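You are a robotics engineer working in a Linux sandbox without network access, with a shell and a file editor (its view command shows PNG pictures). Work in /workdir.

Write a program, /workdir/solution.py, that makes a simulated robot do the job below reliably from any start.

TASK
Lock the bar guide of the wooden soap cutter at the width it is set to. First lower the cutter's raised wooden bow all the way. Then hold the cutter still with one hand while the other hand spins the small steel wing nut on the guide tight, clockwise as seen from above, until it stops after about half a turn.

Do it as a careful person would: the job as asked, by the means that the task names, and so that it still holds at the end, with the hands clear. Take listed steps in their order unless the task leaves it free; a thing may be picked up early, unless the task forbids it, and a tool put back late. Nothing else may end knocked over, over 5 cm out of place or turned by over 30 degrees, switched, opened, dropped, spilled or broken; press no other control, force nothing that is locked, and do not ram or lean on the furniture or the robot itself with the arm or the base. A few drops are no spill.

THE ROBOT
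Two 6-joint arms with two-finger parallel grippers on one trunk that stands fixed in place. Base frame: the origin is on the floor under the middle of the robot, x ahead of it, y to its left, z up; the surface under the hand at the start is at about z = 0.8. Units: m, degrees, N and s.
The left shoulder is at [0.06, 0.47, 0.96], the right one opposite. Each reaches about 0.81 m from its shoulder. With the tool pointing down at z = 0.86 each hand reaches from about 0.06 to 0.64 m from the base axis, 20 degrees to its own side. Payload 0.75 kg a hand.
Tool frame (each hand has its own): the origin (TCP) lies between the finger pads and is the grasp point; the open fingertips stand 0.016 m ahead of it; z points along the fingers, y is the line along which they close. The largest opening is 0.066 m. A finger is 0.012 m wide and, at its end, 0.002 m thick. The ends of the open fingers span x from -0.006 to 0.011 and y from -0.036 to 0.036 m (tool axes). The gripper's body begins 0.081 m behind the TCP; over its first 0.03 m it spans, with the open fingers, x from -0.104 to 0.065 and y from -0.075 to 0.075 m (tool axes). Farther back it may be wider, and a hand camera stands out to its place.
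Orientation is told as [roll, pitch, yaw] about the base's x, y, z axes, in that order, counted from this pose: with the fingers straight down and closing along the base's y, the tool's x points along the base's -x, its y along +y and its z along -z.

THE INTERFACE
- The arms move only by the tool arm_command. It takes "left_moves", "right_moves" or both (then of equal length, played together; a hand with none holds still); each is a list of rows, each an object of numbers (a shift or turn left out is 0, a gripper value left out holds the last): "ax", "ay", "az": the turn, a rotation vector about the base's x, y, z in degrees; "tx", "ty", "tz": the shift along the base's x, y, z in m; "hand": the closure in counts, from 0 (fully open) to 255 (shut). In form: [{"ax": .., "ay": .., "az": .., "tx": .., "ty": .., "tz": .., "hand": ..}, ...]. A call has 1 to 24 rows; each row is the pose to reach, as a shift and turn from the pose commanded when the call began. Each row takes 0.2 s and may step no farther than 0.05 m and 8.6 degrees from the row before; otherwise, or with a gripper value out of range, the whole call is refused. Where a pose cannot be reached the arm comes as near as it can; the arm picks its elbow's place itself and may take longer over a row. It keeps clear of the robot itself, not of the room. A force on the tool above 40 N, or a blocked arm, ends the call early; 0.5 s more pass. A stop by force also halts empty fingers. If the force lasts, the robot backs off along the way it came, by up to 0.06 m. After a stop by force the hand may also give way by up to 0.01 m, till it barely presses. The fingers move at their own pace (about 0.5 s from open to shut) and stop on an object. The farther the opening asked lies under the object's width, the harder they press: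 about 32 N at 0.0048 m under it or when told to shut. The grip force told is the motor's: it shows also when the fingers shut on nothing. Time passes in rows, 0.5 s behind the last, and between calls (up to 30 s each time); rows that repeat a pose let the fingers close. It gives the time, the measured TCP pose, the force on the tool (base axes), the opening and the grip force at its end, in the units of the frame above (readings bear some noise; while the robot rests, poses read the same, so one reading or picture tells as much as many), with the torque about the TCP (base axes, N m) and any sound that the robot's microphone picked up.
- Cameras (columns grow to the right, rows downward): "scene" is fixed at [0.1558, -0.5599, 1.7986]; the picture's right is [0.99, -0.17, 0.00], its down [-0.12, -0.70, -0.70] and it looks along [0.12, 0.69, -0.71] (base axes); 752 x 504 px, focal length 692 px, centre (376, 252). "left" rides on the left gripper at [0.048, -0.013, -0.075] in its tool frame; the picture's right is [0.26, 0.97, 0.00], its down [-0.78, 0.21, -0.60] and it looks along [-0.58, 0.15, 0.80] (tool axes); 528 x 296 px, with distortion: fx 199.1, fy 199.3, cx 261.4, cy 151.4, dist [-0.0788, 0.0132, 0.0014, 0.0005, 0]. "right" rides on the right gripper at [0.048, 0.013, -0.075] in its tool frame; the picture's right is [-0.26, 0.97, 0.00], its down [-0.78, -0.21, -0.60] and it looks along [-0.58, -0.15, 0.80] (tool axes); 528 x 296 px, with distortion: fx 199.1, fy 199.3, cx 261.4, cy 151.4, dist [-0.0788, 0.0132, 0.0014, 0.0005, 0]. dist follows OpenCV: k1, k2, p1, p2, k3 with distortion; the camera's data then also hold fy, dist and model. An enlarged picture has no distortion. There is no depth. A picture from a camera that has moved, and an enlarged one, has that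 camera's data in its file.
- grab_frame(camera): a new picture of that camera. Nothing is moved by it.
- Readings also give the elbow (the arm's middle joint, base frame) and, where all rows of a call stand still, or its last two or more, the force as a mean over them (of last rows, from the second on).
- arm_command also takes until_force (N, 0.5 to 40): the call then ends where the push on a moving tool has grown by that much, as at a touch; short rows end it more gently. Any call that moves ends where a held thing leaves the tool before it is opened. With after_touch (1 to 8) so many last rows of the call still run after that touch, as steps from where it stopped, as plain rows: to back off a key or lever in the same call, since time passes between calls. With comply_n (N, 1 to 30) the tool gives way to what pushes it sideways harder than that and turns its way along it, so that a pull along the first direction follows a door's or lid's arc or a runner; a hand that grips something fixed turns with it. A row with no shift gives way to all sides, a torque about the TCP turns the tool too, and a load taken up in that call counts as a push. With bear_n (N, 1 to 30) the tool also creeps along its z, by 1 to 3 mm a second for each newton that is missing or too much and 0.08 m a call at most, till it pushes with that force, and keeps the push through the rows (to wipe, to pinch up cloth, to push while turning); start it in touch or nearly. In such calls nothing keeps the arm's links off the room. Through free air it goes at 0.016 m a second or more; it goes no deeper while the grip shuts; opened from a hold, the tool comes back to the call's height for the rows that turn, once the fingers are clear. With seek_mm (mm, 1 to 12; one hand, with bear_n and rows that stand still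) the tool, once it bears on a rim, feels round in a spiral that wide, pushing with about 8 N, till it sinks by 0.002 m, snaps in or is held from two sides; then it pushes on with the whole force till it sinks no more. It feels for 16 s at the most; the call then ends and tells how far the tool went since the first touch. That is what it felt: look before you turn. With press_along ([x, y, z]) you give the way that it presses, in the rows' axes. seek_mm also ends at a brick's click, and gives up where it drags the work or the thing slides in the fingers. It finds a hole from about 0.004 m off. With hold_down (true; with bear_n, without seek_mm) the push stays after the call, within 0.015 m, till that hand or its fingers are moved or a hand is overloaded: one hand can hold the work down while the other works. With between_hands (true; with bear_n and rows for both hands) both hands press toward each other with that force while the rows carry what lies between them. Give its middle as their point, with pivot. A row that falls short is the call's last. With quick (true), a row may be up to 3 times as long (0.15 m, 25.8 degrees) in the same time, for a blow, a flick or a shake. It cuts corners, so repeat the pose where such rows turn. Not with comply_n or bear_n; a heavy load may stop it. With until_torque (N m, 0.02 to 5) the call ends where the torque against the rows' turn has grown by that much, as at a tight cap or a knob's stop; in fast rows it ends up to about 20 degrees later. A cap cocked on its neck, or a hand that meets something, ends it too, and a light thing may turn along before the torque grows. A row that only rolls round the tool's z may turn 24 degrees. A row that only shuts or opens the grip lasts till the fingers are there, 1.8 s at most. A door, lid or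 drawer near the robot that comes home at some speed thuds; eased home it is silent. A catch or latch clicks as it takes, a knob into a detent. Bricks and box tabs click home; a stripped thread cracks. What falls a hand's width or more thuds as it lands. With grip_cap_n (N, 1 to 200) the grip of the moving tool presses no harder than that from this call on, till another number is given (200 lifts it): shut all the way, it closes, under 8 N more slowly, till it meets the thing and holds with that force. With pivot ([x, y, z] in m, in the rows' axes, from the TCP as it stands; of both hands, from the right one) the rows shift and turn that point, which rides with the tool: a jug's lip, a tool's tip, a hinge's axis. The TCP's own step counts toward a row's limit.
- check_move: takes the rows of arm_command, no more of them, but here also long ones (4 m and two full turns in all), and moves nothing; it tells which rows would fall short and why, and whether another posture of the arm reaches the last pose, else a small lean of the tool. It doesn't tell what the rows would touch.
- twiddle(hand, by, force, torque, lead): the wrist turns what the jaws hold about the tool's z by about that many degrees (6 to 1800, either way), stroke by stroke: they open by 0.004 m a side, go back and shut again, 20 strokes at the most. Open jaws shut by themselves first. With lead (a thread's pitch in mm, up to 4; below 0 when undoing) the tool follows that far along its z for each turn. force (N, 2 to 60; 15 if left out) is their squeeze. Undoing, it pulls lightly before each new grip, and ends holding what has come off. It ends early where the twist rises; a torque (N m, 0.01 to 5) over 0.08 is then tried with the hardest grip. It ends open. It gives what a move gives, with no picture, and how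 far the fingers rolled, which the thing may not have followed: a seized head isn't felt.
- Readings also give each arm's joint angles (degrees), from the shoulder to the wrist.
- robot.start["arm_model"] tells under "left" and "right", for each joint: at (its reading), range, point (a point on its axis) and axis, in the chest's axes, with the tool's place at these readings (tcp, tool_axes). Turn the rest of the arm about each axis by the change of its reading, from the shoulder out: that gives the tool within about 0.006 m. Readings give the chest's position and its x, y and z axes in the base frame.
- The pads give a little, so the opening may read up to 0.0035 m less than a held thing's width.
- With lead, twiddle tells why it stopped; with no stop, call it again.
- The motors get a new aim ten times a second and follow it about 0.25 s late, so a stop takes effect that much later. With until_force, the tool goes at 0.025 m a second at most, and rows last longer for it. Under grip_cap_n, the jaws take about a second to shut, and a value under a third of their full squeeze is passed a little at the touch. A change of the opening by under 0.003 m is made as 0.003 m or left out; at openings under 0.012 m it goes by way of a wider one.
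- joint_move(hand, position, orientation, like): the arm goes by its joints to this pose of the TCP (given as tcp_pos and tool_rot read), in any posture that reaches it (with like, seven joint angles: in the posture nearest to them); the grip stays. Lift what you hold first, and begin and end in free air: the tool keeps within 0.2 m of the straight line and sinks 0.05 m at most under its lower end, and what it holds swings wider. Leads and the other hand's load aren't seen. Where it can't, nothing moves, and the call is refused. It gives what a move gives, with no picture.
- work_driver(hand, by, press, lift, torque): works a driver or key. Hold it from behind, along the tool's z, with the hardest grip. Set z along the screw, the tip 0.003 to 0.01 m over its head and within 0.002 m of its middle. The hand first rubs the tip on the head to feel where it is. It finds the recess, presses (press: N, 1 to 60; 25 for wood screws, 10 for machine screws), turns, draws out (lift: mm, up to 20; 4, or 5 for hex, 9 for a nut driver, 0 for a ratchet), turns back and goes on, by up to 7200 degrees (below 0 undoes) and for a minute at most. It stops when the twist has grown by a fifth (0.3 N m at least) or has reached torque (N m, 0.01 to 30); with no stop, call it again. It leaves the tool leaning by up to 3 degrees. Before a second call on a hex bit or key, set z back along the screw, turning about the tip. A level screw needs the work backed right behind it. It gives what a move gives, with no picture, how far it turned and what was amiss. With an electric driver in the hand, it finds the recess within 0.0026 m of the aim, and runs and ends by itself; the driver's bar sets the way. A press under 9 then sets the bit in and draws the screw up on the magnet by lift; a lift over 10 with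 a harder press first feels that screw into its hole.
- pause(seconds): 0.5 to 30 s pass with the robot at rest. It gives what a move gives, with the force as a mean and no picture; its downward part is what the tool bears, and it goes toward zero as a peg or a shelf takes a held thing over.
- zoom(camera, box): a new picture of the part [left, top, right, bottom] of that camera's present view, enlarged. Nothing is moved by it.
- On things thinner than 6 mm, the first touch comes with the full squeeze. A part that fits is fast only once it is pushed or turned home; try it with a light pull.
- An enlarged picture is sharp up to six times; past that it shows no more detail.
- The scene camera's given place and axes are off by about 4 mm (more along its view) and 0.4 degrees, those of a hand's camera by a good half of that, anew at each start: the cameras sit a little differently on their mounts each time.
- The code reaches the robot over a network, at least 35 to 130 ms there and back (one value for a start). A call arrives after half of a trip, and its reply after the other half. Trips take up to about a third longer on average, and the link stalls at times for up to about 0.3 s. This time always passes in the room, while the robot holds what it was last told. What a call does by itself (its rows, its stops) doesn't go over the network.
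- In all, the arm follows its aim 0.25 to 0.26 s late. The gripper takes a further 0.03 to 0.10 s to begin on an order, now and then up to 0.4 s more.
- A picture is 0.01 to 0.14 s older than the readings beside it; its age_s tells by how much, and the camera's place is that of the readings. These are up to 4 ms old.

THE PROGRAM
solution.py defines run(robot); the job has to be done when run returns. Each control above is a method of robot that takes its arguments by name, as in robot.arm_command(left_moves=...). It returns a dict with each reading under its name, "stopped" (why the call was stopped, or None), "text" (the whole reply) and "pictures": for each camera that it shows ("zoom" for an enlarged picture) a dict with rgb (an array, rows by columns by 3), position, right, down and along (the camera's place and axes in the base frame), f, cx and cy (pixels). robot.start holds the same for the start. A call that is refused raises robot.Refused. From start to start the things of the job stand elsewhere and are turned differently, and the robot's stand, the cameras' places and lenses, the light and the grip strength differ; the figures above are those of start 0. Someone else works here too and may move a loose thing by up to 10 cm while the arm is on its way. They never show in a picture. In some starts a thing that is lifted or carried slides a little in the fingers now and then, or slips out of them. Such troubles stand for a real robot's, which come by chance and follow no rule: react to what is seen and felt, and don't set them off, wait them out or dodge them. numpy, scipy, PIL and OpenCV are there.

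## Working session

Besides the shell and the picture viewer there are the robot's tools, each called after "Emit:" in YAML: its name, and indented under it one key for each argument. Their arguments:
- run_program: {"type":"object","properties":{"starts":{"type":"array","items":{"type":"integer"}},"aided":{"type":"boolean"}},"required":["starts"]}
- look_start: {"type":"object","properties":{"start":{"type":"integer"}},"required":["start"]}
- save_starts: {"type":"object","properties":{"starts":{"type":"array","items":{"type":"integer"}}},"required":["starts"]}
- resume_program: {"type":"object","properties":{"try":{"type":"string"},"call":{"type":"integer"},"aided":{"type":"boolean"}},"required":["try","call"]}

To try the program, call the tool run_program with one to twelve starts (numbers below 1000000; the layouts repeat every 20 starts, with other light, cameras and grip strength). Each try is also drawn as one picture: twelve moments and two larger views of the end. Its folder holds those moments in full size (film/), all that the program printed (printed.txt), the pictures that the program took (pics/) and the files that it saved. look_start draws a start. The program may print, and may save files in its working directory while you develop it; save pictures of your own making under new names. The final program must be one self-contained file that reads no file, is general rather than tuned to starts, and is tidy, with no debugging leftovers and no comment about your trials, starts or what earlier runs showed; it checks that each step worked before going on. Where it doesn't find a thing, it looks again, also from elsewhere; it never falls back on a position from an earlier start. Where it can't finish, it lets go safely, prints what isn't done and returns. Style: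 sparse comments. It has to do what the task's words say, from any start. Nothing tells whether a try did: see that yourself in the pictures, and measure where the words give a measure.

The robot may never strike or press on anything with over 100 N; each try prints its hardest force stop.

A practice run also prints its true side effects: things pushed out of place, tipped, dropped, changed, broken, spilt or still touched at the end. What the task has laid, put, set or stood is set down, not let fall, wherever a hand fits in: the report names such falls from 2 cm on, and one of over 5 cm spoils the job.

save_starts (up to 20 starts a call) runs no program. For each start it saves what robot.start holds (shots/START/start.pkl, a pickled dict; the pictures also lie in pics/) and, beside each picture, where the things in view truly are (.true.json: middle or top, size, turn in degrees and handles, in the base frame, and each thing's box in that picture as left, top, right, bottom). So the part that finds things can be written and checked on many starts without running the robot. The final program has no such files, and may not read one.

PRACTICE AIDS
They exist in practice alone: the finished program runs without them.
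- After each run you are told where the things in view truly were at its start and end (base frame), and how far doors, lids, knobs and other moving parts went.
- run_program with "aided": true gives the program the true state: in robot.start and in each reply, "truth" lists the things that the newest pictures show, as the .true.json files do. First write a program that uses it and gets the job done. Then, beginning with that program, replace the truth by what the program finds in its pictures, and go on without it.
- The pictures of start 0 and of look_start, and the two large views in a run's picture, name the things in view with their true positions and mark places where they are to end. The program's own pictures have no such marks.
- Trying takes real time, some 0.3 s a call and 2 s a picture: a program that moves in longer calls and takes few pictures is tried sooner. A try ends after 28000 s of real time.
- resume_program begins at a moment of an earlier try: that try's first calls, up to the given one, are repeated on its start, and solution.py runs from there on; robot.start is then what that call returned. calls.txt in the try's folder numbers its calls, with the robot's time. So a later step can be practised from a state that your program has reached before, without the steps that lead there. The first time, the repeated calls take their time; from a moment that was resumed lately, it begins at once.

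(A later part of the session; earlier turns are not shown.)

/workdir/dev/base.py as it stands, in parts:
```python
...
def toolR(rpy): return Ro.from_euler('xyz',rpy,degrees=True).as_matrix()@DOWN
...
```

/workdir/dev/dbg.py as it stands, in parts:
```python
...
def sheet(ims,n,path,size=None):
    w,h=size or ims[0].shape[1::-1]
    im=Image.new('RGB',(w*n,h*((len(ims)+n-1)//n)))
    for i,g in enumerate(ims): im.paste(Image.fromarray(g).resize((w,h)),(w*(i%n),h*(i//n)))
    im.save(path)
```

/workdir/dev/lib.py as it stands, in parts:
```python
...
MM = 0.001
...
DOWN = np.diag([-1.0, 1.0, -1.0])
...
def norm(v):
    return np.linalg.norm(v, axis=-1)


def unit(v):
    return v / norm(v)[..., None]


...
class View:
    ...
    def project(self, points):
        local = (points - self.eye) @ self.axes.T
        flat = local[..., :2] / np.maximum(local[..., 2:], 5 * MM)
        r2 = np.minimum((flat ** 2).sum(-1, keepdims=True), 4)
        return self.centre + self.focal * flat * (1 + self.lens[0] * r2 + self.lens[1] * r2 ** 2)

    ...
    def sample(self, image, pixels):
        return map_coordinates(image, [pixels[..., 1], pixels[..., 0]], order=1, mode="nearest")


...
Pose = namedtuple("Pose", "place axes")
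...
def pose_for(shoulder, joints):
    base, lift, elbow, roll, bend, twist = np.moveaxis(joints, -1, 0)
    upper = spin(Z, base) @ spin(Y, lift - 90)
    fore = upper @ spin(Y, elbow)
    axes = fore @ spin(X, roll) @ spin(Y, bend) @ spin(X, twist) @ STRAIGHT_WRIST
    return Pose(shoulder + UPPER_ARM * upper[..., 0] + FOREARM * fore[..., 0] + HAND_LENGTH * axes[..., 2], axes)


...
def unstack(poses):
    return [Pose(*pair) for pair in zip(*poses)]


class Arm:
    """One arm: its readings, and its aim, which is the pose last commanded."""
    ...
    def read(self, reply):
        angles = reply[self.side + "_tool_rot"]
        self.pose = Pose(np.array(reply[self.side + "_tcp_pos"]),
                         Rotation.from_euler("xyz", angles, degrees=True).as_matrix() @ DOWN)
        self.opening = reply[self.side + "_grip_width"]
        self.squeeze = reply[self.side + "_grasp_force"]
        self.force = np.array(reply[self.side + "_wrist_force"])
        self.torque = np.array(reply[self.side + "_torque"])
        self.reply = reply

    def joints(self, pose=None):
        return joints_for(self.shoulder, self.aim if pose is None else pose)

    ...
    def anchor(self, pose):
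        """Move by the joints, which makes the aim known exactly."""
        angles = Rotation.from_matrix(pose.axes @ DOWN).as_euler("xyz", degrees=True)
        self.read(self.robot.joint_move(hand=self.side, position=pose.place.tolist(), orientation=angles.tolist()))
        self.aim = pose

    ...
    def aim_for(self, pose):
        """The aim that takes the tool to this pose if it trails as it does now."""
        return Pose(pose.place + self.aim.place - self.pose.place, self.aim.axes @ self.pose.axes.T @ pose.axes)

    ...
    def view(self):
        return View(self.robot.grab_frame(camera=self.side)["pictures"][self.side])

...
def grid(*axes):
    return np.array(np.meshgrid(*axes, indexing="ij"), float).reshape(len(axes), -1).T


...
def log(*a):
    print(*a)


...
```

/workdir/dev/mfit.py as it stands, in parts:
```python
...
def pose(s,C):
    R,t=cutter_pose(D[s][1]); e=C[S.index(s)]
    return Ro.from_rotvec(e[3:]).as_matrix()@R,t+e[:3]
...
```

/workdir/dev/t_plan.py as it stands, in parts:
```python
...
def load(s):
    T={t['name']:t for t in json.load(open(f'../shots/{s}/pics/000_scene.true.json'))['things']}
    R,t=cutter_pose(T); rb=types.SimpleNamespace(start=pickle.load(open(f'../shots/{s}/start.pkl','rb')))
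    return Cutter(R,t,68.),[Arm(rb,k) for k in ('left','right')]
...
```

View /tmp/n.png

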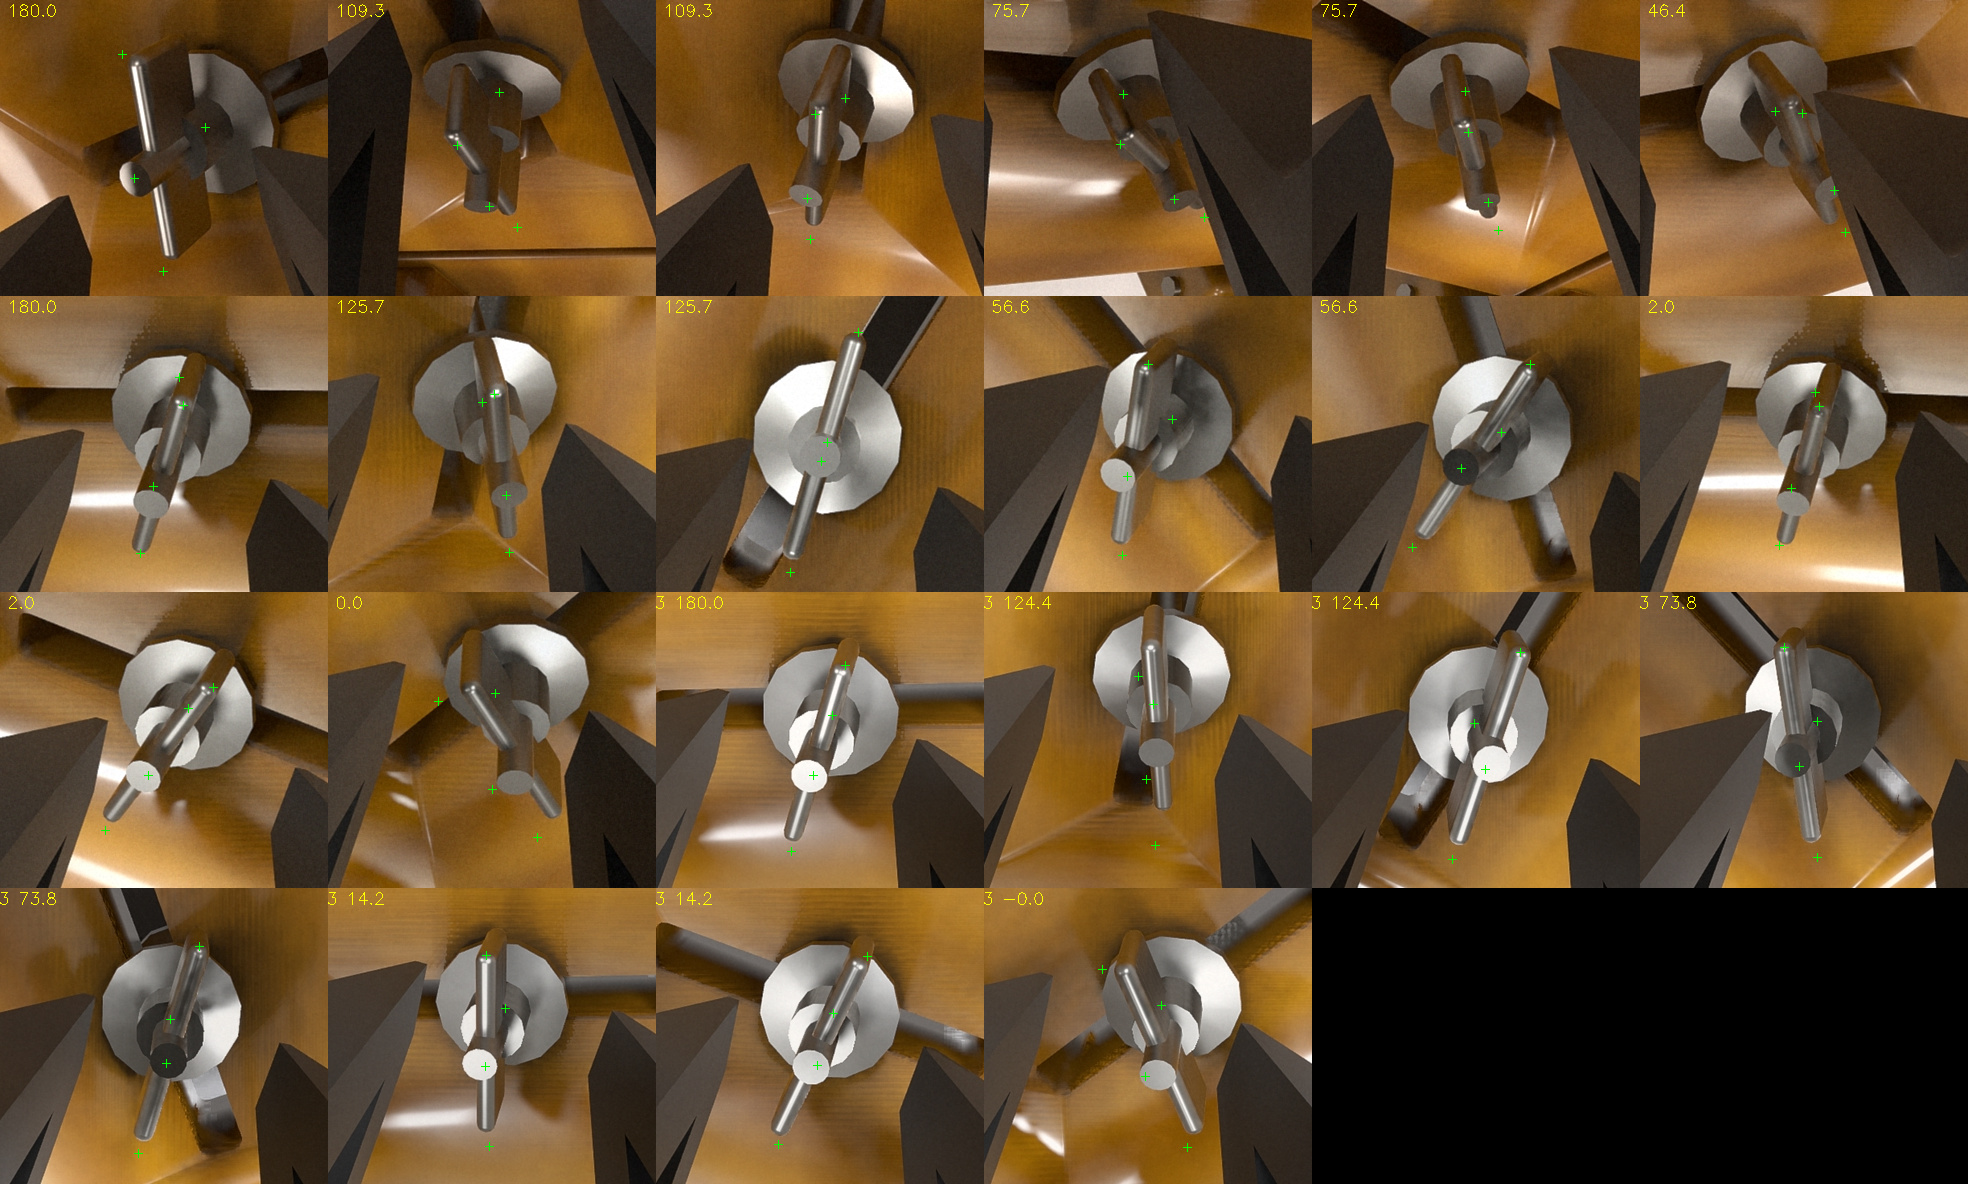

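```bash
cd /workdir/dev; cat > t_tips.py <<'E'
from lib import *
import pickle,dbg
from base import toolR
ims=[]
for side in ('left','right'):
  for s in range(0,24,2):
    d=pickle.load(open(f'../shots/{s}/start.pkl','rb')); pic=d['pictures'][side]; v=View(pic)
    P,R=np.array(d[side+'_tcp_pos']),toolR(d[side+'_tool_rot'])
    g=cv2.resize((255*(pic['rgb']/255.)**0.6).astype(np.uint8),None,fx=4,fy=4,interpolation=cv2.INTER_CUBIC)
    cs=[]
    for sy in (-1,1):
        for x,y,z in ((11,33,16),(0,33,16),(11,35,16)):
            u=(v.project(P+R@np.array([x,sy*y,z])*MM)+0.5)*4; cv2.drawMarker(g,(int(u[0]),int(u[1])),(255,0,0),0,6)
        c=((v.project(P+R@np.array([6,sy*36,8])*MM)+0.5)*4).astype(int); cs.append(g[c[1]-110:c[1]+110,c[0]-110:c[0]+110])
    ims.append(np.hstack(cs))
dbg.sheet(ims,4,'/tmp/t.png')
E
python t_tips.py
```

```text
(no output)
```

View /tmp/t.png

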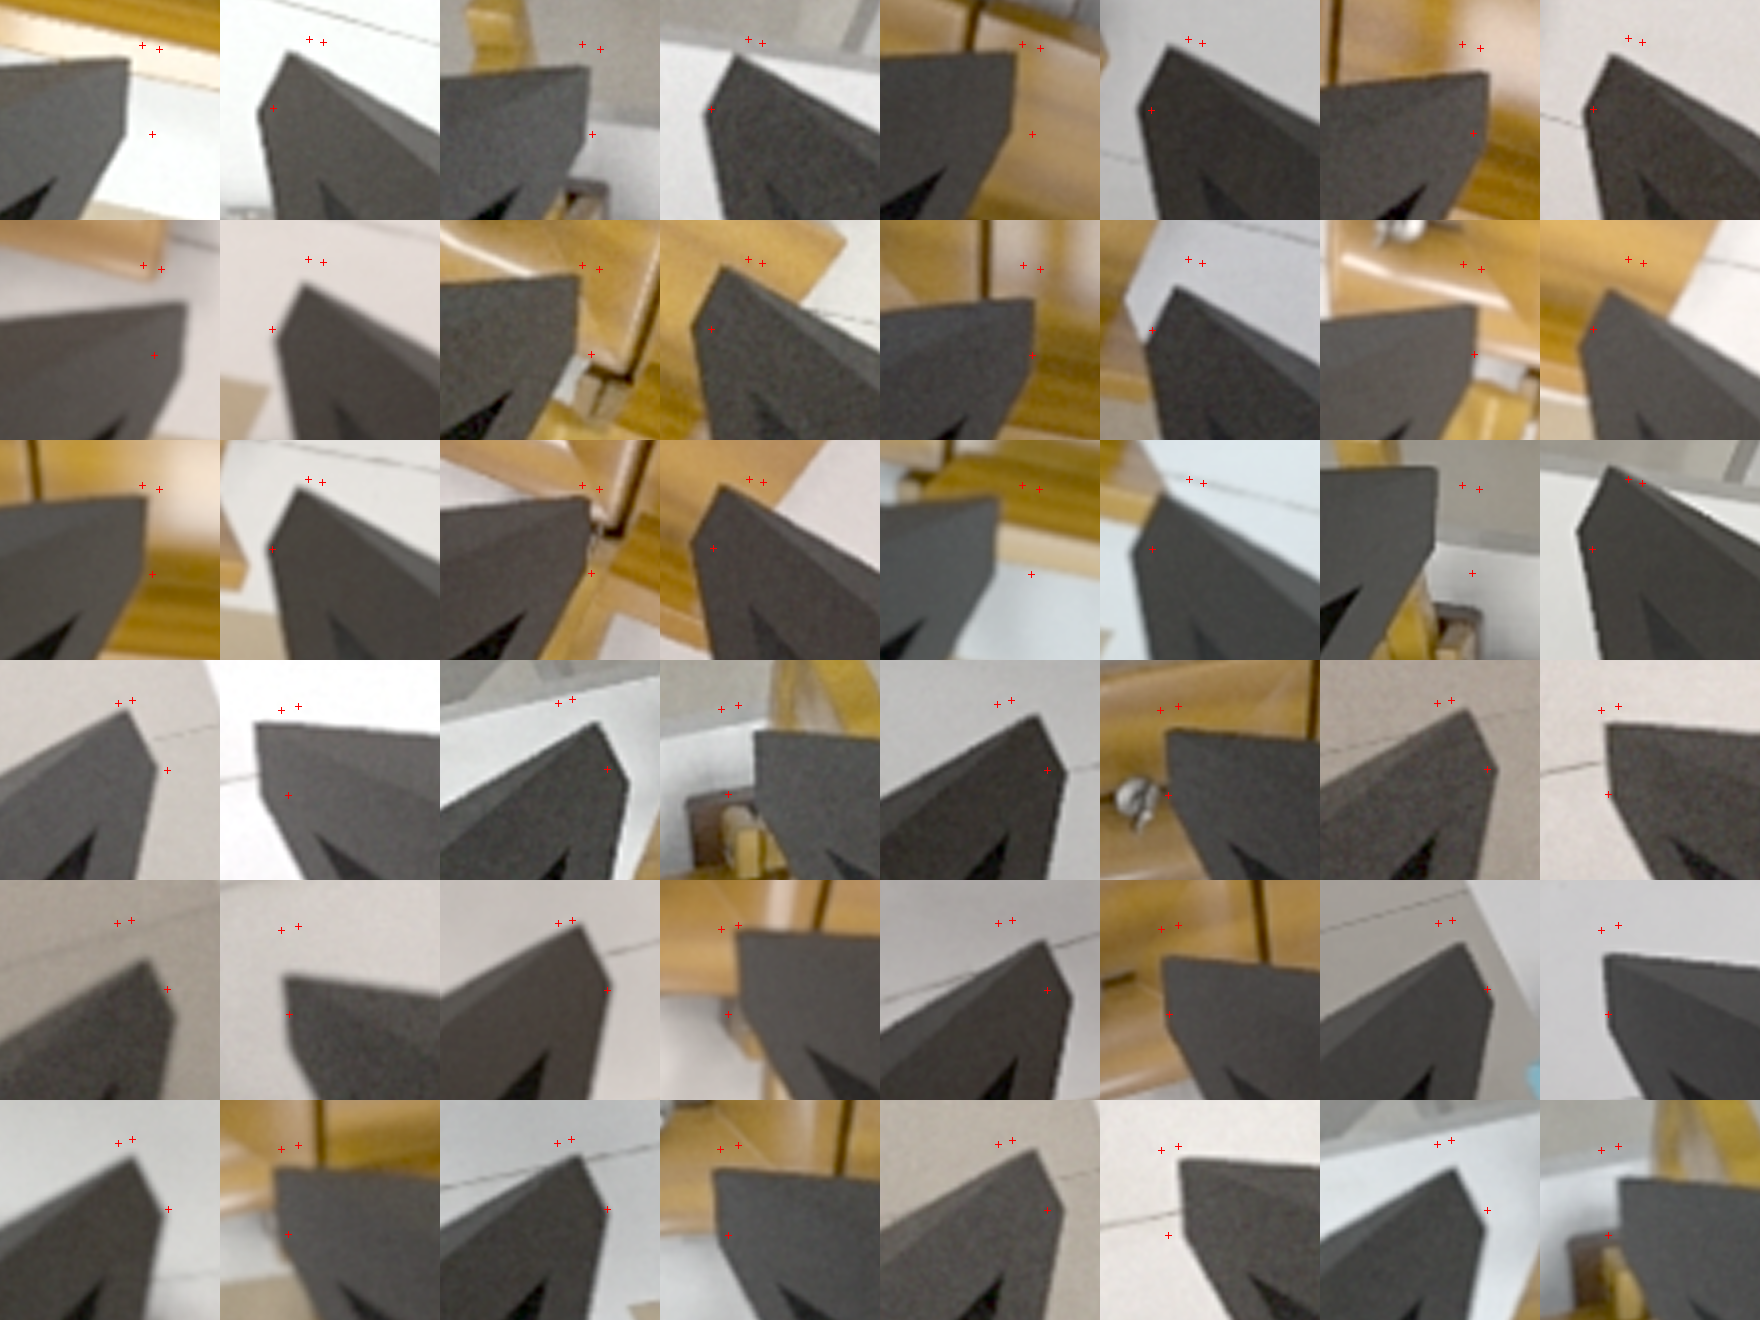

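```bash
cd /workdir/dev; cp ../solution.py devrun.py; cat > ../solution.py <<'E'
import sys; sys.path.insert(0,'/workdir/dev')
from lib import *
import lib
np.set_printoptions(precision=1,suppress=True,linewidth=170)
def run(robot):
    A=Arm(robot,'right'); rng=np.random.default_rng(0)
    A.anchor(Pose(np.array([.3,-.42,1.15]),DOWN))
    for q in ([-25,57,49,0,46,0],[-25,30,95,4,50,0]):
        q=np.array(q,float); G=pose_for(A.shoulder,q); G=Pose(G.place+[0,0,.06],G.axes); q=A.joints(G); print('goal',G.place*1000,q)
        A.play([Pose(G.place+[0,0,.1],G.axes),G])
        pre=[[0,2.5,-2.5,0,1,0],[0,-2.5,2.5,0,-1,0],[1,-2.5,-2,1,1,0],[-1,1.5,2,-1,-1,0]]
        for name,play,sizes in (('cur',[.2,.55,-.7,.4,.35,.4],np.linspace(2,.4,11)),
                                ('same',[.2,.55,.7,.4,.35,.4],np.linspace(2,.4,11)),
                                ('big',[.25,1.1,-.8,.4,.45,.4],np.linspace(2,.4,11)),
                                ('long',[.25,1.1,-.8,.4,.45,.4],np.linspace(2,.6,20)),
                                ('bigger',[.3,1.4,-1.2,.5,.5,.4],np.linspace(2,.4,16))):
            E=[];F=[];t=A.reply['time']
            for d in pre:
                A.play([pose_for(A.shoulder,q+d),G])
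                s=sizes*(-1)**np.arange(len(sizes))
                A.play(unstack(pose_for(A.shoulder,q+s[:,None]*play))+[G],step=0.049)
                E.append((A.pose.place-G.place)*1000); F.append(norm(A.force))
            E=np.array(E); print(name,'mean',E.mean(0),'ptp',np.ptp(E,axis=0),'f',np.array(F),round((A.reply['time']-t)/4,1))
        for d in pre:
            A.play([pose_for(A.shoulder,q+d),G]); E=[]
            for k in range(8):
                A.play([A.aim_for(G)]); E.append(norm(A.pose.place-G.place)*1000)
            A.read(robot.pause(seconds=6)); print('integ',np.array(E),(A.pose.place-G.place)*1000)
E
```

```text
(no output)
```

Emit:
run_program:
  starts: [13]

```text
start 13: the program ran to its end; ended at 307 s after 163 calls; force stops 0; side effects: none; picture: runs/012_start13/film.png
truly, at the start (base frame, m): cutter bow middle [0.242, 0.215, 0.948], turned to 68.0 degrees (shut 0.0, open 68.0); wooden soap cutter middle [0.358, 0.121, 0.858], turned 80.0 degrees; wing nut middle [0.377, 0.278, 0.854], turned to 180.0 degrees (shut 0.0, open 360.0); steel measuring tablespoon middle [0.542, 0.489, 0.804], turned -82.0 degrees; silicone loaf mould middle [0.548, -0.613, 0.835], turned -89.0 degrees; lavender oil bottle cap middle [0.65, 0.435, 0.88], turned -80.0 degrees
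truly, at the end (base frame, m): cutter bow middle [0.242, 0.215, 0.948], turned to 68.0 degrees (shut 0.0, open 68.0); wooden soap cutter middle [0.358, 0.121, 0.858], turned 80.0 degrees; wing nut middle [0.377, 0.278, 0.854], turned to 180.0 degrees (shut 0.0, open 360.0); silicone loaf mould middle [0.548, -0.613, 0.835], turned -89.0 degrees; silicone loaf mould middle [0.64, -0.601, 0.835], turned -87.0 degrees; silicone loaf mould middle [0.716, -0.611, 0.835], turned -88.0 degrees; glass measuring cup middle [0.657, -0.43, 0.839], turned -15.0 degrees; ground oats jar middle [0.823, -0.565, 0.832], turned -20.0 degrees; steel measuring tablespoon middle [0.542, 0.489, 0.804], turned -82.0 degrees; lavender oil bottle cap middle [0.65, 0.435, 0.88], turned -80.0 degrees; medium silicone spatula middle [0.864, -0.486, 0.803], turned -165.0 degrees
truly, parts that move: cutter bow turns from 0 (shut) to 68 (open) degrees: 68 at the start, 68 to 68 on the way, 68 at the end; wing nut turns from 0 (shut) to 360 (open) degrees: 180 at the start, 180 to 180 on the way, 180 at the end
goal [ 638.7 -739.7  927.2] [-25.   53.9  43.1   0.   55.    0. ]
cur mean [ -2.6   1.  -19.6] ptp [ 1.4  2.5 22. ] f [19.3  7.4  2.6  2.4] 4.2
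same mean [ -2.8   0.3 -19.1] ptp [1.3 2.6 6.7] f [11.6 18.3  3.   7. ] 4.2
big mean [ -2.7   0.7 -20.5] ptp [2.3 0.8 4.8] f [19.5 11.4 15.1 16.4] 4.2
long mean [ -2.9   0.5 -20.9] ptp [2.3 1.7 7.5] f [15.2  2.5 10.3  3.9] 5.9
bigger mean [ -3.2   1.  -21.4] ptp [1.1 2.3 4.4] f [14.1  1.1  2.   4.9] 5.1
integ [18.3  3.7  2.5  1.9  3.4  3.6  2.3  1.3] [-0.5  1.1  0.6]
integ [ 1.6  3.8  3.2 11.2  9.   1.8  2.3  4.1] [1.2 0.6 5.1]
integ [5.4 2.3 2.1 4.6 6.1 6.7 3.8 1.8] [ 0.9 -1.6  2.1]
integ [9.6 4.7 1.2 1.4 1.  3.7 2.  2.1] [-0.4  0.7  3.1]
goal [ 441.6 -636.   913.7] [-25.   24.4  90.4   3.5  60.2   0.8]
cur mean [-2.3  2.3 -8.6] ptp [0.9 1.7 6.9] f [6.3 8.4 5.7 2.4] 4.0
same mean [-2.6  2.7 -7.8] ptp [1.9 2.1 7.8] f [14.6  6.2  3.8  1. ] 4.0
big mean [ -2.3   2.8 -10.2] ptp [0.9 1.2 2.6] f [7.1 2.  3.6 6.1] 4.0
long mean [ -2.9   1.6 -10.3] ptp [0.8 1.8 1.9] f [2.4 3.3 5.3 6.8] 5.9
bigger mean [-2.3  2.2 -9.5] ptp [2.2 1.4 2.6] f [3.8 1.1 2.  8.3] 5.1
integ [3.5 3.3 1.5 0.3 0.1 0.9 2.9 3.3] [ 1.2 -1.   3. ]
integ [1.3 1.3 1.6 1.7 0.8 0.7 0.9 1.3] [-0.4  0.6 -0.6]
integ [2.6 3.4 0.7 0.8 2.4 1.2 1.3 1.3] [-0.8  0.3 -2.1]
integ [7.7 2.6 3.7 1.6 1.8 0.6 0.7 2.1] [-0.4  1.2  2. ]
```

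```bash
cd /workdir/dev; cp devrun.py ../solution.py; cat > t_mount.py <<'E'
from lib import *
import pickle,dbg
from base import toolR
from scipy.optimize import minimize
np.set_printoptions(precision=2,suppress=True,linewidth=170)
D=[]
for side in ('left','right'):
  for s in range(60):
    d=pickle.load(open(f'../shots/{s}/start.pkl','rb')); pic=d['pictures'][side]; v=View(pic); v.log=np.log(v.light)
    D.append((v,Pose(np.array(d[side+'_tcp_pos']),toolR(d[side+'_tool_rot'])),d[side+'_grip_width'],pic))
def contrast(view,pose,opening,shape,shifts):
    corners=(shape*MM+[0,opening/2,0])
    pts=[];nor=[]
    for sy in (1,-1):
        c=corners*[1,sy,1]
        for a,b in zip(c,c[1:]):
            p=pose.place+(a+np.linspace(.1,.9,8)[:,None]*(b-a))@pose.axes.T
            u=view.project(p); t=unit(u[-1]-u[0]); pts.append(p); nor.append(np.tile(np.array([t[1],-t[0]]),(8,1)))
    pts=np.vstack(pts); nor=np.vstack(nor)
    mid=view.project(pose.place+(np.array([[0,opening/2+.004,0],[0,-opening/2-.004,0]]))@pose.axes.T).repeat(24,0)
    nor*=np.sign(((view.project(pts)-mid)*nor).sum(1))[:,None]
    u=view.project(pts+(shifts@pose.axes.T)[:,None])
    return np.tanh(2*(view.sample(view.log,u+1.0*nor)-view.sample(view.log,u-1.0*nor))).mean(1)
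def best(v,p,o,shape):
    s=np.zeros(3)
    for r,n in ((7,15),(1,9),(.25,5)):
        g=s+grid(*[np.linspace(-r,r,n)]*3)*MM; c=contrast(v,p,o,shape,g); s=g[c.argmax()]
    return s,c.max()
def mk(q): return np.array([[q[0],6,1],[q[1],q[2],16],[q[3],q[4],16],[q[5],0,1]])
q=np.array([11,8.5,1,-1,0,-6.])
for it in range(4):
    S=[best(v,p,o,mk(q)) for v,p,o,_ in D]; sh=np.array([s for s,_ in S]); sc=np.array([c for _,c in S])
    print(q,'mean',sh[:60].mean(0)*1000,sh[60:].mean(0)*1000,'sd',sh.std(0)*1000,'score',sc.mean(),np.sort(sc)[:5])
    m=sh.mean(0); m[1]=0
    f=lambda q:-np.mean([contrast(v,p,o,mk(q),(s-m*[1,0,0])[None])[0] for (v,p,o,_),s in list(zip(D,sh))[::3]])
    q=q+m[0]*1000*np.array([1,1,0,1,0,1])
    q=minimize(f,q,method='Powell',options=dict(maxiter=3,xtol=.05)).x
print(np.abs(sh).max(0)*1000)
E
python t_mount.py
```

```text
[11.   8.5  1.  -1.   0.  -6. ] mean [ 0.46 -0.42  0.89] [ 0.18 -0.03  0.5 ] sd [1.98 1.52 2.5 ] score 0.77846265 [0.6  0.64 0.65 0.65 0.66]
[11.77  8.35  0.38 -1.29  0.06 -3.71] mean [ 0.14 -0.46  0.89] [-0.17 -0.01  0.48] sd [1.97 1.52 2.49] score 0.8463413 [0.67 0.67 0.68 0.73 0.73]
[11.77  8.37  0.26 -1.52  0.12 -3.63] mean [ 0.16 -0.46  0.83] [-0.14  0.02  0.41] sd [1.97 1.52 2.49] score 0.84730786 [0.67 0.68 0.68 0.72 0.73]
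[11.78  8.4   0.21 -1.57  0.11 -3.56] mean [ 0.16 -0.46  0.78] [-0.14  0.02  0.34] sd [1.97 1.53 2.49] score 0.8476428 [0.67 0.68 0.68 0.72 0.73]
[5.5  5.75 6.38]
```

```bash
cd /workdir; ls; ls dev runs; cat dev/mk.sh; cat solution.py; wc -l dev/*.py
```

```text
dev
pics
runs
shots
solution.py
start0
dev:
__pycache__
base.py
dbg.py
devrun.py
hooks.py
lib.py
mfit.pkl
mfit.py
mk.sh
o.txt
p1_vision.py
p2_kin.py
p3_arm.py
p4_plan.py
p5_job.py
t_hand.py
t_kin.py
t_mount.py
t_nuts.py
t_plan.py
t_plan2.py
t_scene.py
t_starts.py
t_tips.py
tri.py

runs:
002_start0
002_start1
002_start4
002_start7
002_start8
002_start9
003_start7
003_start9
004_start9
007_start0
008_start0
008_start9
009_start0
009_start4
009_start9
010_start7
011_start13
011_start2
011_start4
011_start6
012_start13
cd /workdir/dev; cat p1_vision.py p2_kin.py p3_arm.py p4_plan.py $(ls p5_job.py 2>/dev/null) > lib.py
import sys; sys.path.insert(0,'/workdir/dev')
import lib, hooks
def run(robot):
    hooks.install(robot)
    try: lib.run(robot)
    finally: hooks.save()
   34 dev/base.py
   17 dev/dbg.py
    6 dev/devrun.py
   32 dev/hooks.py
  673 dev/lib.py
  125 dev/mfit.py
  265 dev/p1_vision.py
   62 dev/p2_kin.py
   95 dev/p3_arm.py
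  114 dev/p4_plan.py
  137 dev/p5_job.py
   13 dev/t_hand.py
   42 dev/t_kin.py
   38 dev/t_mount.py
    9 dev/t_nuts.py
   15 dev/t_plan.py
    7 dev/t_plan2.py
   11 dev/t_scene.py
    5 dev/t_starts.py
   16 dev/t_tips.py
   65 dev/tri.py
 1781 total
```

```bash
cd /workdir/dev; cat p1_vision.py
```

```text
"""Lower the soap cutter's bow, hold the cutter by its fence and spin the wing nut tight."""
from collections import namedtuple
from dataclasses import dataclass, replace
from itertools import product

import cv2
import numpy as np
from scipy.ndimage import gaussian_filter1d, map_coordinates
from scipy.spatial.transform import Rotation

MM = 0.001
X, Y, Z = np.eye(3)
DOWN = np.diag([-1.0, 1.0, -1.0])
TABLE = 0.8


def turn(vector):
    """Rotation matrix of a rotation vector in degrees."""
    return Rotation.from_rotvec(vector, degrees=True).as_matrix()


def turn_vector(matrix):
    return Rotation.from_matrix(matrix).as_rotvec(degrees=True)


def norm(v):
    return np.linalg.norm(v, axis=-1)


def unit(v):
    return v / norm(v)[..., None]


# ---------------------------------------------------------------- the cutter's shape
# Its frame: origin on the table under the nut, x along the bed to the guide's end, y to the hinge.

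HINGE = np.array([-89, 81, 40]) * MM
BOW_RAISED = 68.0
ROUNDING = 2 * MM
Part = namedtuple("Part", "centre size lean kind")
PARTS = [
    Part((-221.7, -1.0, 32.2), (263, 126, 27.6), (0, 0, 0), "board"),
    Part((-224.1, 54.5, 78.0), (258, 15.4, 76), (0, 0, 0), "board"),
    Part((-24.6, -1.0, 32.2), (122.7, 125.6, 27.6), (0, 0, 0), "board"),
    Part((-96.2, -8.5, 10.2), (62, 203, 20.4), (0, 0, 0), "foot"),
    Part((-304.0, 0.0, 10.2), (58, 164, 20.4), (0, 0, 0), "foot"),
    Part((-105.5, 81.0, 35.0), (11.5, 27, 30), (0, 0, 0), "board"),
    Part((-72.2, 81.0, 35.0), (11.5, 27, 30), (0, 0, 0), "board"),
    Part((-88.6, 80.6, 105.3), (19, 17, 151), (0, 0, 0), "bow"),
    Part((-83.5, -8.1, 142.7), (17.7, 188.7, 32), (5.1, 0.3, 1.8), "bow"),
    Part((-85.3, -84.4, 78.5), (24, 12, 112), (-2.8, 3.6, 0), "bow"),
]
FENCE, BEAM = 1, 8
CENTRES = np.array([p.centre for p in PARTS]) * MM
HALVES = np.array([p.size for p in PARTS]) * MM / 2
LEANS = turn([p.lean for p in PARTS])
IN_BOW = np.array([p.kind == "bow" for p in PARTS])
IS_FOOT = np.array([p.kind == "foot" for p in PARTS])
CORNERS = np.array(list(product((-1, 1), repeat=3)))


def edge_samples():
    """Points along all edges, in their part's axes: part, point and the two face normals."""
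    rows = []
    for part, axis, a, b in product(range(len(PARTS)), range(3), (-1, 1), (-1, 1)):
        span = HALVES[part, axis] - (16 * MM if IS_FOOT[part] else 4 * MM)
        along, first, second = np.roll(np.eye(3), -axis, axis=0) * [[1], [a], [b]]
        for t in np.linspace(-span, span, max(0, int(span / (2.5 * MM)) + 1)):
            rows.append((part, t * along + (first + second) * (HALVES[part] - ROUNDING), first, second))
    return [np.array(column) for column in zip(*rows)]


EDGE_PART, *EDGE_VECTORS = edge_samples()


@dataclass(frozen=True)
class Cutter:
    axes: np.ndarray
    origin: np.ndarray
    bow: float
    support: float = 0.0
    edges: int = 0

    def point(self, local):
        return self.origin + local @ self.axes.T

    def boxes(self):
        swing = turn(-self.bow * X)
        centres = np.where(IN_BOW[:, None], (CENTRES - HINGE) @ swing.T + HINGE, CENTRES)
        return self.point(centres), self.axes @ np.where(IN_BOW[:, None, None], swing @ LEANS, LEANS)

    def corners(self):
        centres, axes = self.boxes()
        return centres[:, None] + np.einsum("bij,bkj->bki", axes, CORNERS * HALVES[:, None])

    def in_boxes(self, points):
        centres, axes = self.boxes()
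        return np.einsum("...bi,bij->...bj", points[..., None, :] - centres, axes)

    def distance(self, points):
        """Distance from each point to each part."""
        return norm(np.maximum(np.abs(self.in_boxes(points)) - HALVES, 0))

    def outline(self, eye):
        """Outline points in sight of the eye: place, outward direction and part."""
        centres, axes = self.boxes()
        points, first, second = (np.einsum("nij,nj->ni", axes[EDGE_PART], v) for v in EDGE_VECTORS)
        points = points + centres[EDGE_PART]
        a, b = ((eye - points) * first).sum(1), ((eye - points) * second).sum(1)
        rim = a * b < 0
        outward = unit(first * np.abs(b)[:, None] + second * np.abs(a)[:, None])[rim]
        points = points[rim] + ROUNDING * outward
        start = self.in_boxes(points + 1.5 * MM * outward)
        ray = self.in_boxes(eye) - start + 1e-12
        near, far = (-HALVES - start) / ray, (HALVES - start) / ray
        enter, leave = np.minimum(near, far).max(2), np.maximum(near, far).min(2)
        free = ~(leave > np.maximum(enter, 0)).any(1)
        return points[free], outward[free], EDGE_PART[rim][free]

    def moved(self, vector=np.zeros(3), shift=np.zeros(3), about=None):
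        about = self.origin if about is None else about
        spin = turn(vector)
        return replace(self, axes=spin @ self.axes, origin=about + spin @ (self.origin - about) + shift)


# ---------------------------------------------------------------- seeing

class View:
    def __init__(self, picture):
        self.eye = np.array(picture["position"], float)
        self.axes = np.array([picture[k] for k in ("right", "down", "along")], float)
        self.focal = np.array([picture["f"], picture.get("fy", picture["f"])])
        self.centre = np.array([picture["cx"], picture["cy"]]) - 0.5
        self.lens = picture.get("dist", np.zeros(5))
        rgb = cv2.GaussianBlur(picture["rgb"].astype(np.float32), (0, 0), 0.7) + 8
        self.size = np.array(rgb.shape[1::-1])
        red, green, blue = np.moveaxis(rgb, 2, 0)
        yellow = np.minimum((red + green) / 2, 1.6 * green)
        blue = blue * np.clip(np.percentile(yellow / blue, 20), 0.9, 1.2)
        warmth = np.log(yellow / blue)
        self.light, self.tint = rgb.mean(2), yellow - blue
        self.wood = np.clip((warmth - 0.35) / 0.4, 0, 1)
        self.black = ((rgb.max(2) < 0.42 * np.percentile(rgb, 95)) & (warmth < 0.3)).astype(np.float32)

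    def project(self, points):
        local = (points - self.eye) @ self.axes.T
        flat = local[..., :2] / np.maximum(local[..., 2:], 5 * MM)
        r2 = np.minimum((flat ** 2).sum(-1, keepdims=True), 4)
        return self.centre + self.focal * flat * (1 + self.lens[0] * r2 + self.lens[1] * r2 ** 2)

    def ray(self, pixel):
        flat = bent = (pixel - self.centre) / self.focal
        for _ in range(6):
            r2 = min(flat @ flat, 4)
            flat = bent / (1 + self.lens[0] * r2 + self.lens[1] * r2 ** 2)
        return unit(np.append(flat, 1) @ self.axes)

    def on_level(self, pixel, height):
        ray = self.ray(pixel)
        return self.eye + ray * (height - self.eye[2]) / min(ray[2], -0.05)

    def holds(self, pixels):
        return ((pixels > 1) & (pixels < self.size - 2)).all(-1)

    def sample(self, image, pixels):
        return map_coordinates(image, [pixels[..., 1], pixels[..., 0]], order=1, mode="nearest")


def best_shift(view, cutter, reach, shrink=3):
    """Score and picture shift, of up to reach pixels, that lay the cutter's shape best on the wood."""
    wood = cv2.resize(view.wood - 0.25 * (1 - view.black), None, fx=1 / shrink, fy=1 / shrink,
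                      interpolation=cv2.INTER_AREA)
    pad = reach // shrink
    shape = np.zeros(np.array(wood.shape) + 2 * pad, np.uint8)
    for corners in cutter.corners()[~IS_FOOT]:
        dense = (corners[:, None, None] + np.linspace(0, 1, 9)[:, None]
                 * (corners[None, :, None] - corners[:, None, None])).reshape(-1, 3)
        dense = dense[unit(dense - view.eye) @ view.axes[2] > 0.35]
        if len(dense):
            pixels = np.round((view.project(dense) + 0.5) / shrink - 0.5 + pad).astype(np.int32)
            cv2.fillConvexPoly(shape, cv2.convexHull(pixels), 1)
    scores = cv2.matchTemplate(shape.astype(np.float32), wood, cv2.TM_CCORR)
    _, score, _, where = cv2.minMaxLoc(scores)
    return score, (pad - np.array(where)) * shrink


def find_edges(view, cutter, reach):
    """For each outline point in the picture: how far outward, in pixels, the strongest edge lies."""
    points, outward, parts = cutter.outline(view.eye)
    pixels = view.project(points)
    slopes = np.stack([view.project(points + 0.1 * MM * e) - pixels for e in (X, Y, Z)], 1) / (0.1 * MM)
    along = np.einsum("ni,nij->nj", np.cross(outward, points - view.eye), slopes)
    normal = unit(along[:, ::-1] * [1, -1] + 1e-12)
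    normal *= np.sign(np.einsum("ni,nij,nj->n", outward, slopes, normal))[:, None]
    steps = np.arange(-reach - 1, reach + 1.01, 0.5)
    line = pixels[:, None] + steps[:, None] * normal[:, None]
    shown = (view.holds(pixels) & ((points - view.eye) @ view.axes[2] > 0.03)
             & (IS_FOOT[parts] | (view.sample(view.black, pixels - (reach + 1) * normal) < 0.5)))
    tint, light = view.sample(view.tint, line), view.sample(view.light, line)
    tint_slope, light_slope = gaussian_filter1d([tint, light], 1.2, order=1, mode="nearest") * 2
    strength = (1.5 * np.maximum(-tint_slope, 0) + 0.4 * np.abs(light_slope)) / (light.mean(1, keepdims=True) + 20)
    peak = np.argmax((strength * (1 - 0.4 * (steps / steps[-1]) ** 2))[:, 1:-1], 1) + 1
    before, top, after = (strength[np.arange(len(peak)), peak + k] for k in (-1, 0, 1))
    offset = steps[peak] + 0.25 * (before - after) / np.minimum(before + after - 2 * top, -1e-6)
    weight = np.clip((top - 0.02) / 0.08, 0, 1) * (top >= before) * (top >= after)
    gradient = np.einsum("nij,nj->ni", slopes, normal)
    return [v[shown] for v in (points, gradient, np.clip(offset, -reach, reach), weight, parts)]


def fit(view, cutter, about, spread, reaches=(12, 8, 6, 4, 3, 2, 2)):
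    """Fit the outline to the edges; spread limits the turn (degrees), the shift and the bow's angle."""
    total, stiffness = np.zeros(7), np.diag(1 / np.square(spread))
    for reach in reaches:
        points, gradient, offset, weight, parts = find_edges(view, cutter, reach)
        swing = np.cross(points - cutter.point(HINGE), cutter.axes[:, 0]) * IN_BOW[parts, None]
        slope = np.column_stack([np.radians(np.cross(points - about, gradient)), gradient,
                                 np.radians((swing * gradient).sum(1))])
        step = np.zeros(7)
        for width in np.geomspace(reach, max(0.6, reach / 5), 5):
            trust = 0.3 * weight / (1 + ((offset - slope @ step) / width) ** 2) ** 2 / max(1, reach / 4) ** 2
            step = np.linalg.solve(slope.T @ (trust[:, None] * slope) + stiffness,
                                   slope.T @ (trust * offset) - stiffness @ total)
        total += step
        cutter = replace(cutter.moved(step[:3], step[3:6], about), bow=cutter.bow + step[6])
    _, _, offset, weight, parts = find_edges(view, cutter, 4)
    hits = ((np.abs(offset) < 1.3) & (weight > 0.3))[~IS_FOOT[parts]]
    return replace(cutter, support=hits.sum() / max(len(hits), 1), edges=int(hits.sum()))


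def fit_on_table(view, cutter):
    return fit(view, cutter, cutter.origin, [0.5, 0.5, 10, 0.05, 0.05, 0.005, 10])


def search(view, bows):
    """Best fit of the cutter anywhere on the table, or None."""
    blobs = cv2.morphologyEx((view.wood > 0.7).astype(np.uint8), cv2.MORPH_CLOSE, np.ones((7, 7), np.uint8))
    _, _, stats, middles = cv2.connectedComponentsWithStats(blobs)
    seeds = [view.on_level(middles[i], TABLE + 0.05) for i in np.argsort(-stats[1:, 4]) + 1 if stats[i, 4] > 150]
    seeds = [s for s in seeds if 0.05 < s[0] < 0.9 and abs(s[1]) < 0.7][:2]
    middle = np.array([-0.13, 0, 0.05])

    def slide(cutter, reach):
        score, shift = best_shift(view, cutter, reach)
        old = cutter.point(middle)
        return score, cutter.moved(shift=view.on_level(view.project(old) + shift, old[2]) - old)

    guesses = []
    for seed, yaw, bow in product(seeds, range(0, 360, 8), bows):
        axes = turn(yaw * Z)
        guesses.append(slide(slide(Cutter(axes, seed - axes @ middle, bow), 150)[1], 30))
    guesses.sort(key=lambda g: -g[0])
    fits = [fit_on_table(view, fit_on_table(view, guess)) for _, guess in guesses[:8]]
    return max(fits, key=lambda c: c.edges * c.support, default=None)


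def fit_from_hand(view, cutter, tcp, reach=45):
    """The cutter's pose as a hand's camera sees it, which takes in that arm's hidden errors."""
    spread = [4, 4, 4, 0.012, 0.012, 0.012, 3]
    guesses = [cutter]
    if reach:
        _, shift = best_shift(view, cutter, reach)
        old, new = view.ray(view.project(tcp)), view.ray(view.project(tcp) + shift)
        guesses.append(cutter.moved(np.degrees(np.cross(old, new)), about=view.eye))
    fits = [fit(view, fit(view, guess, tcp, spread), tcp, spread, (4, 3, 2, 2)) for guess in guesses]
    return max(fits, key=lambda c: c.edges * c.support)
```

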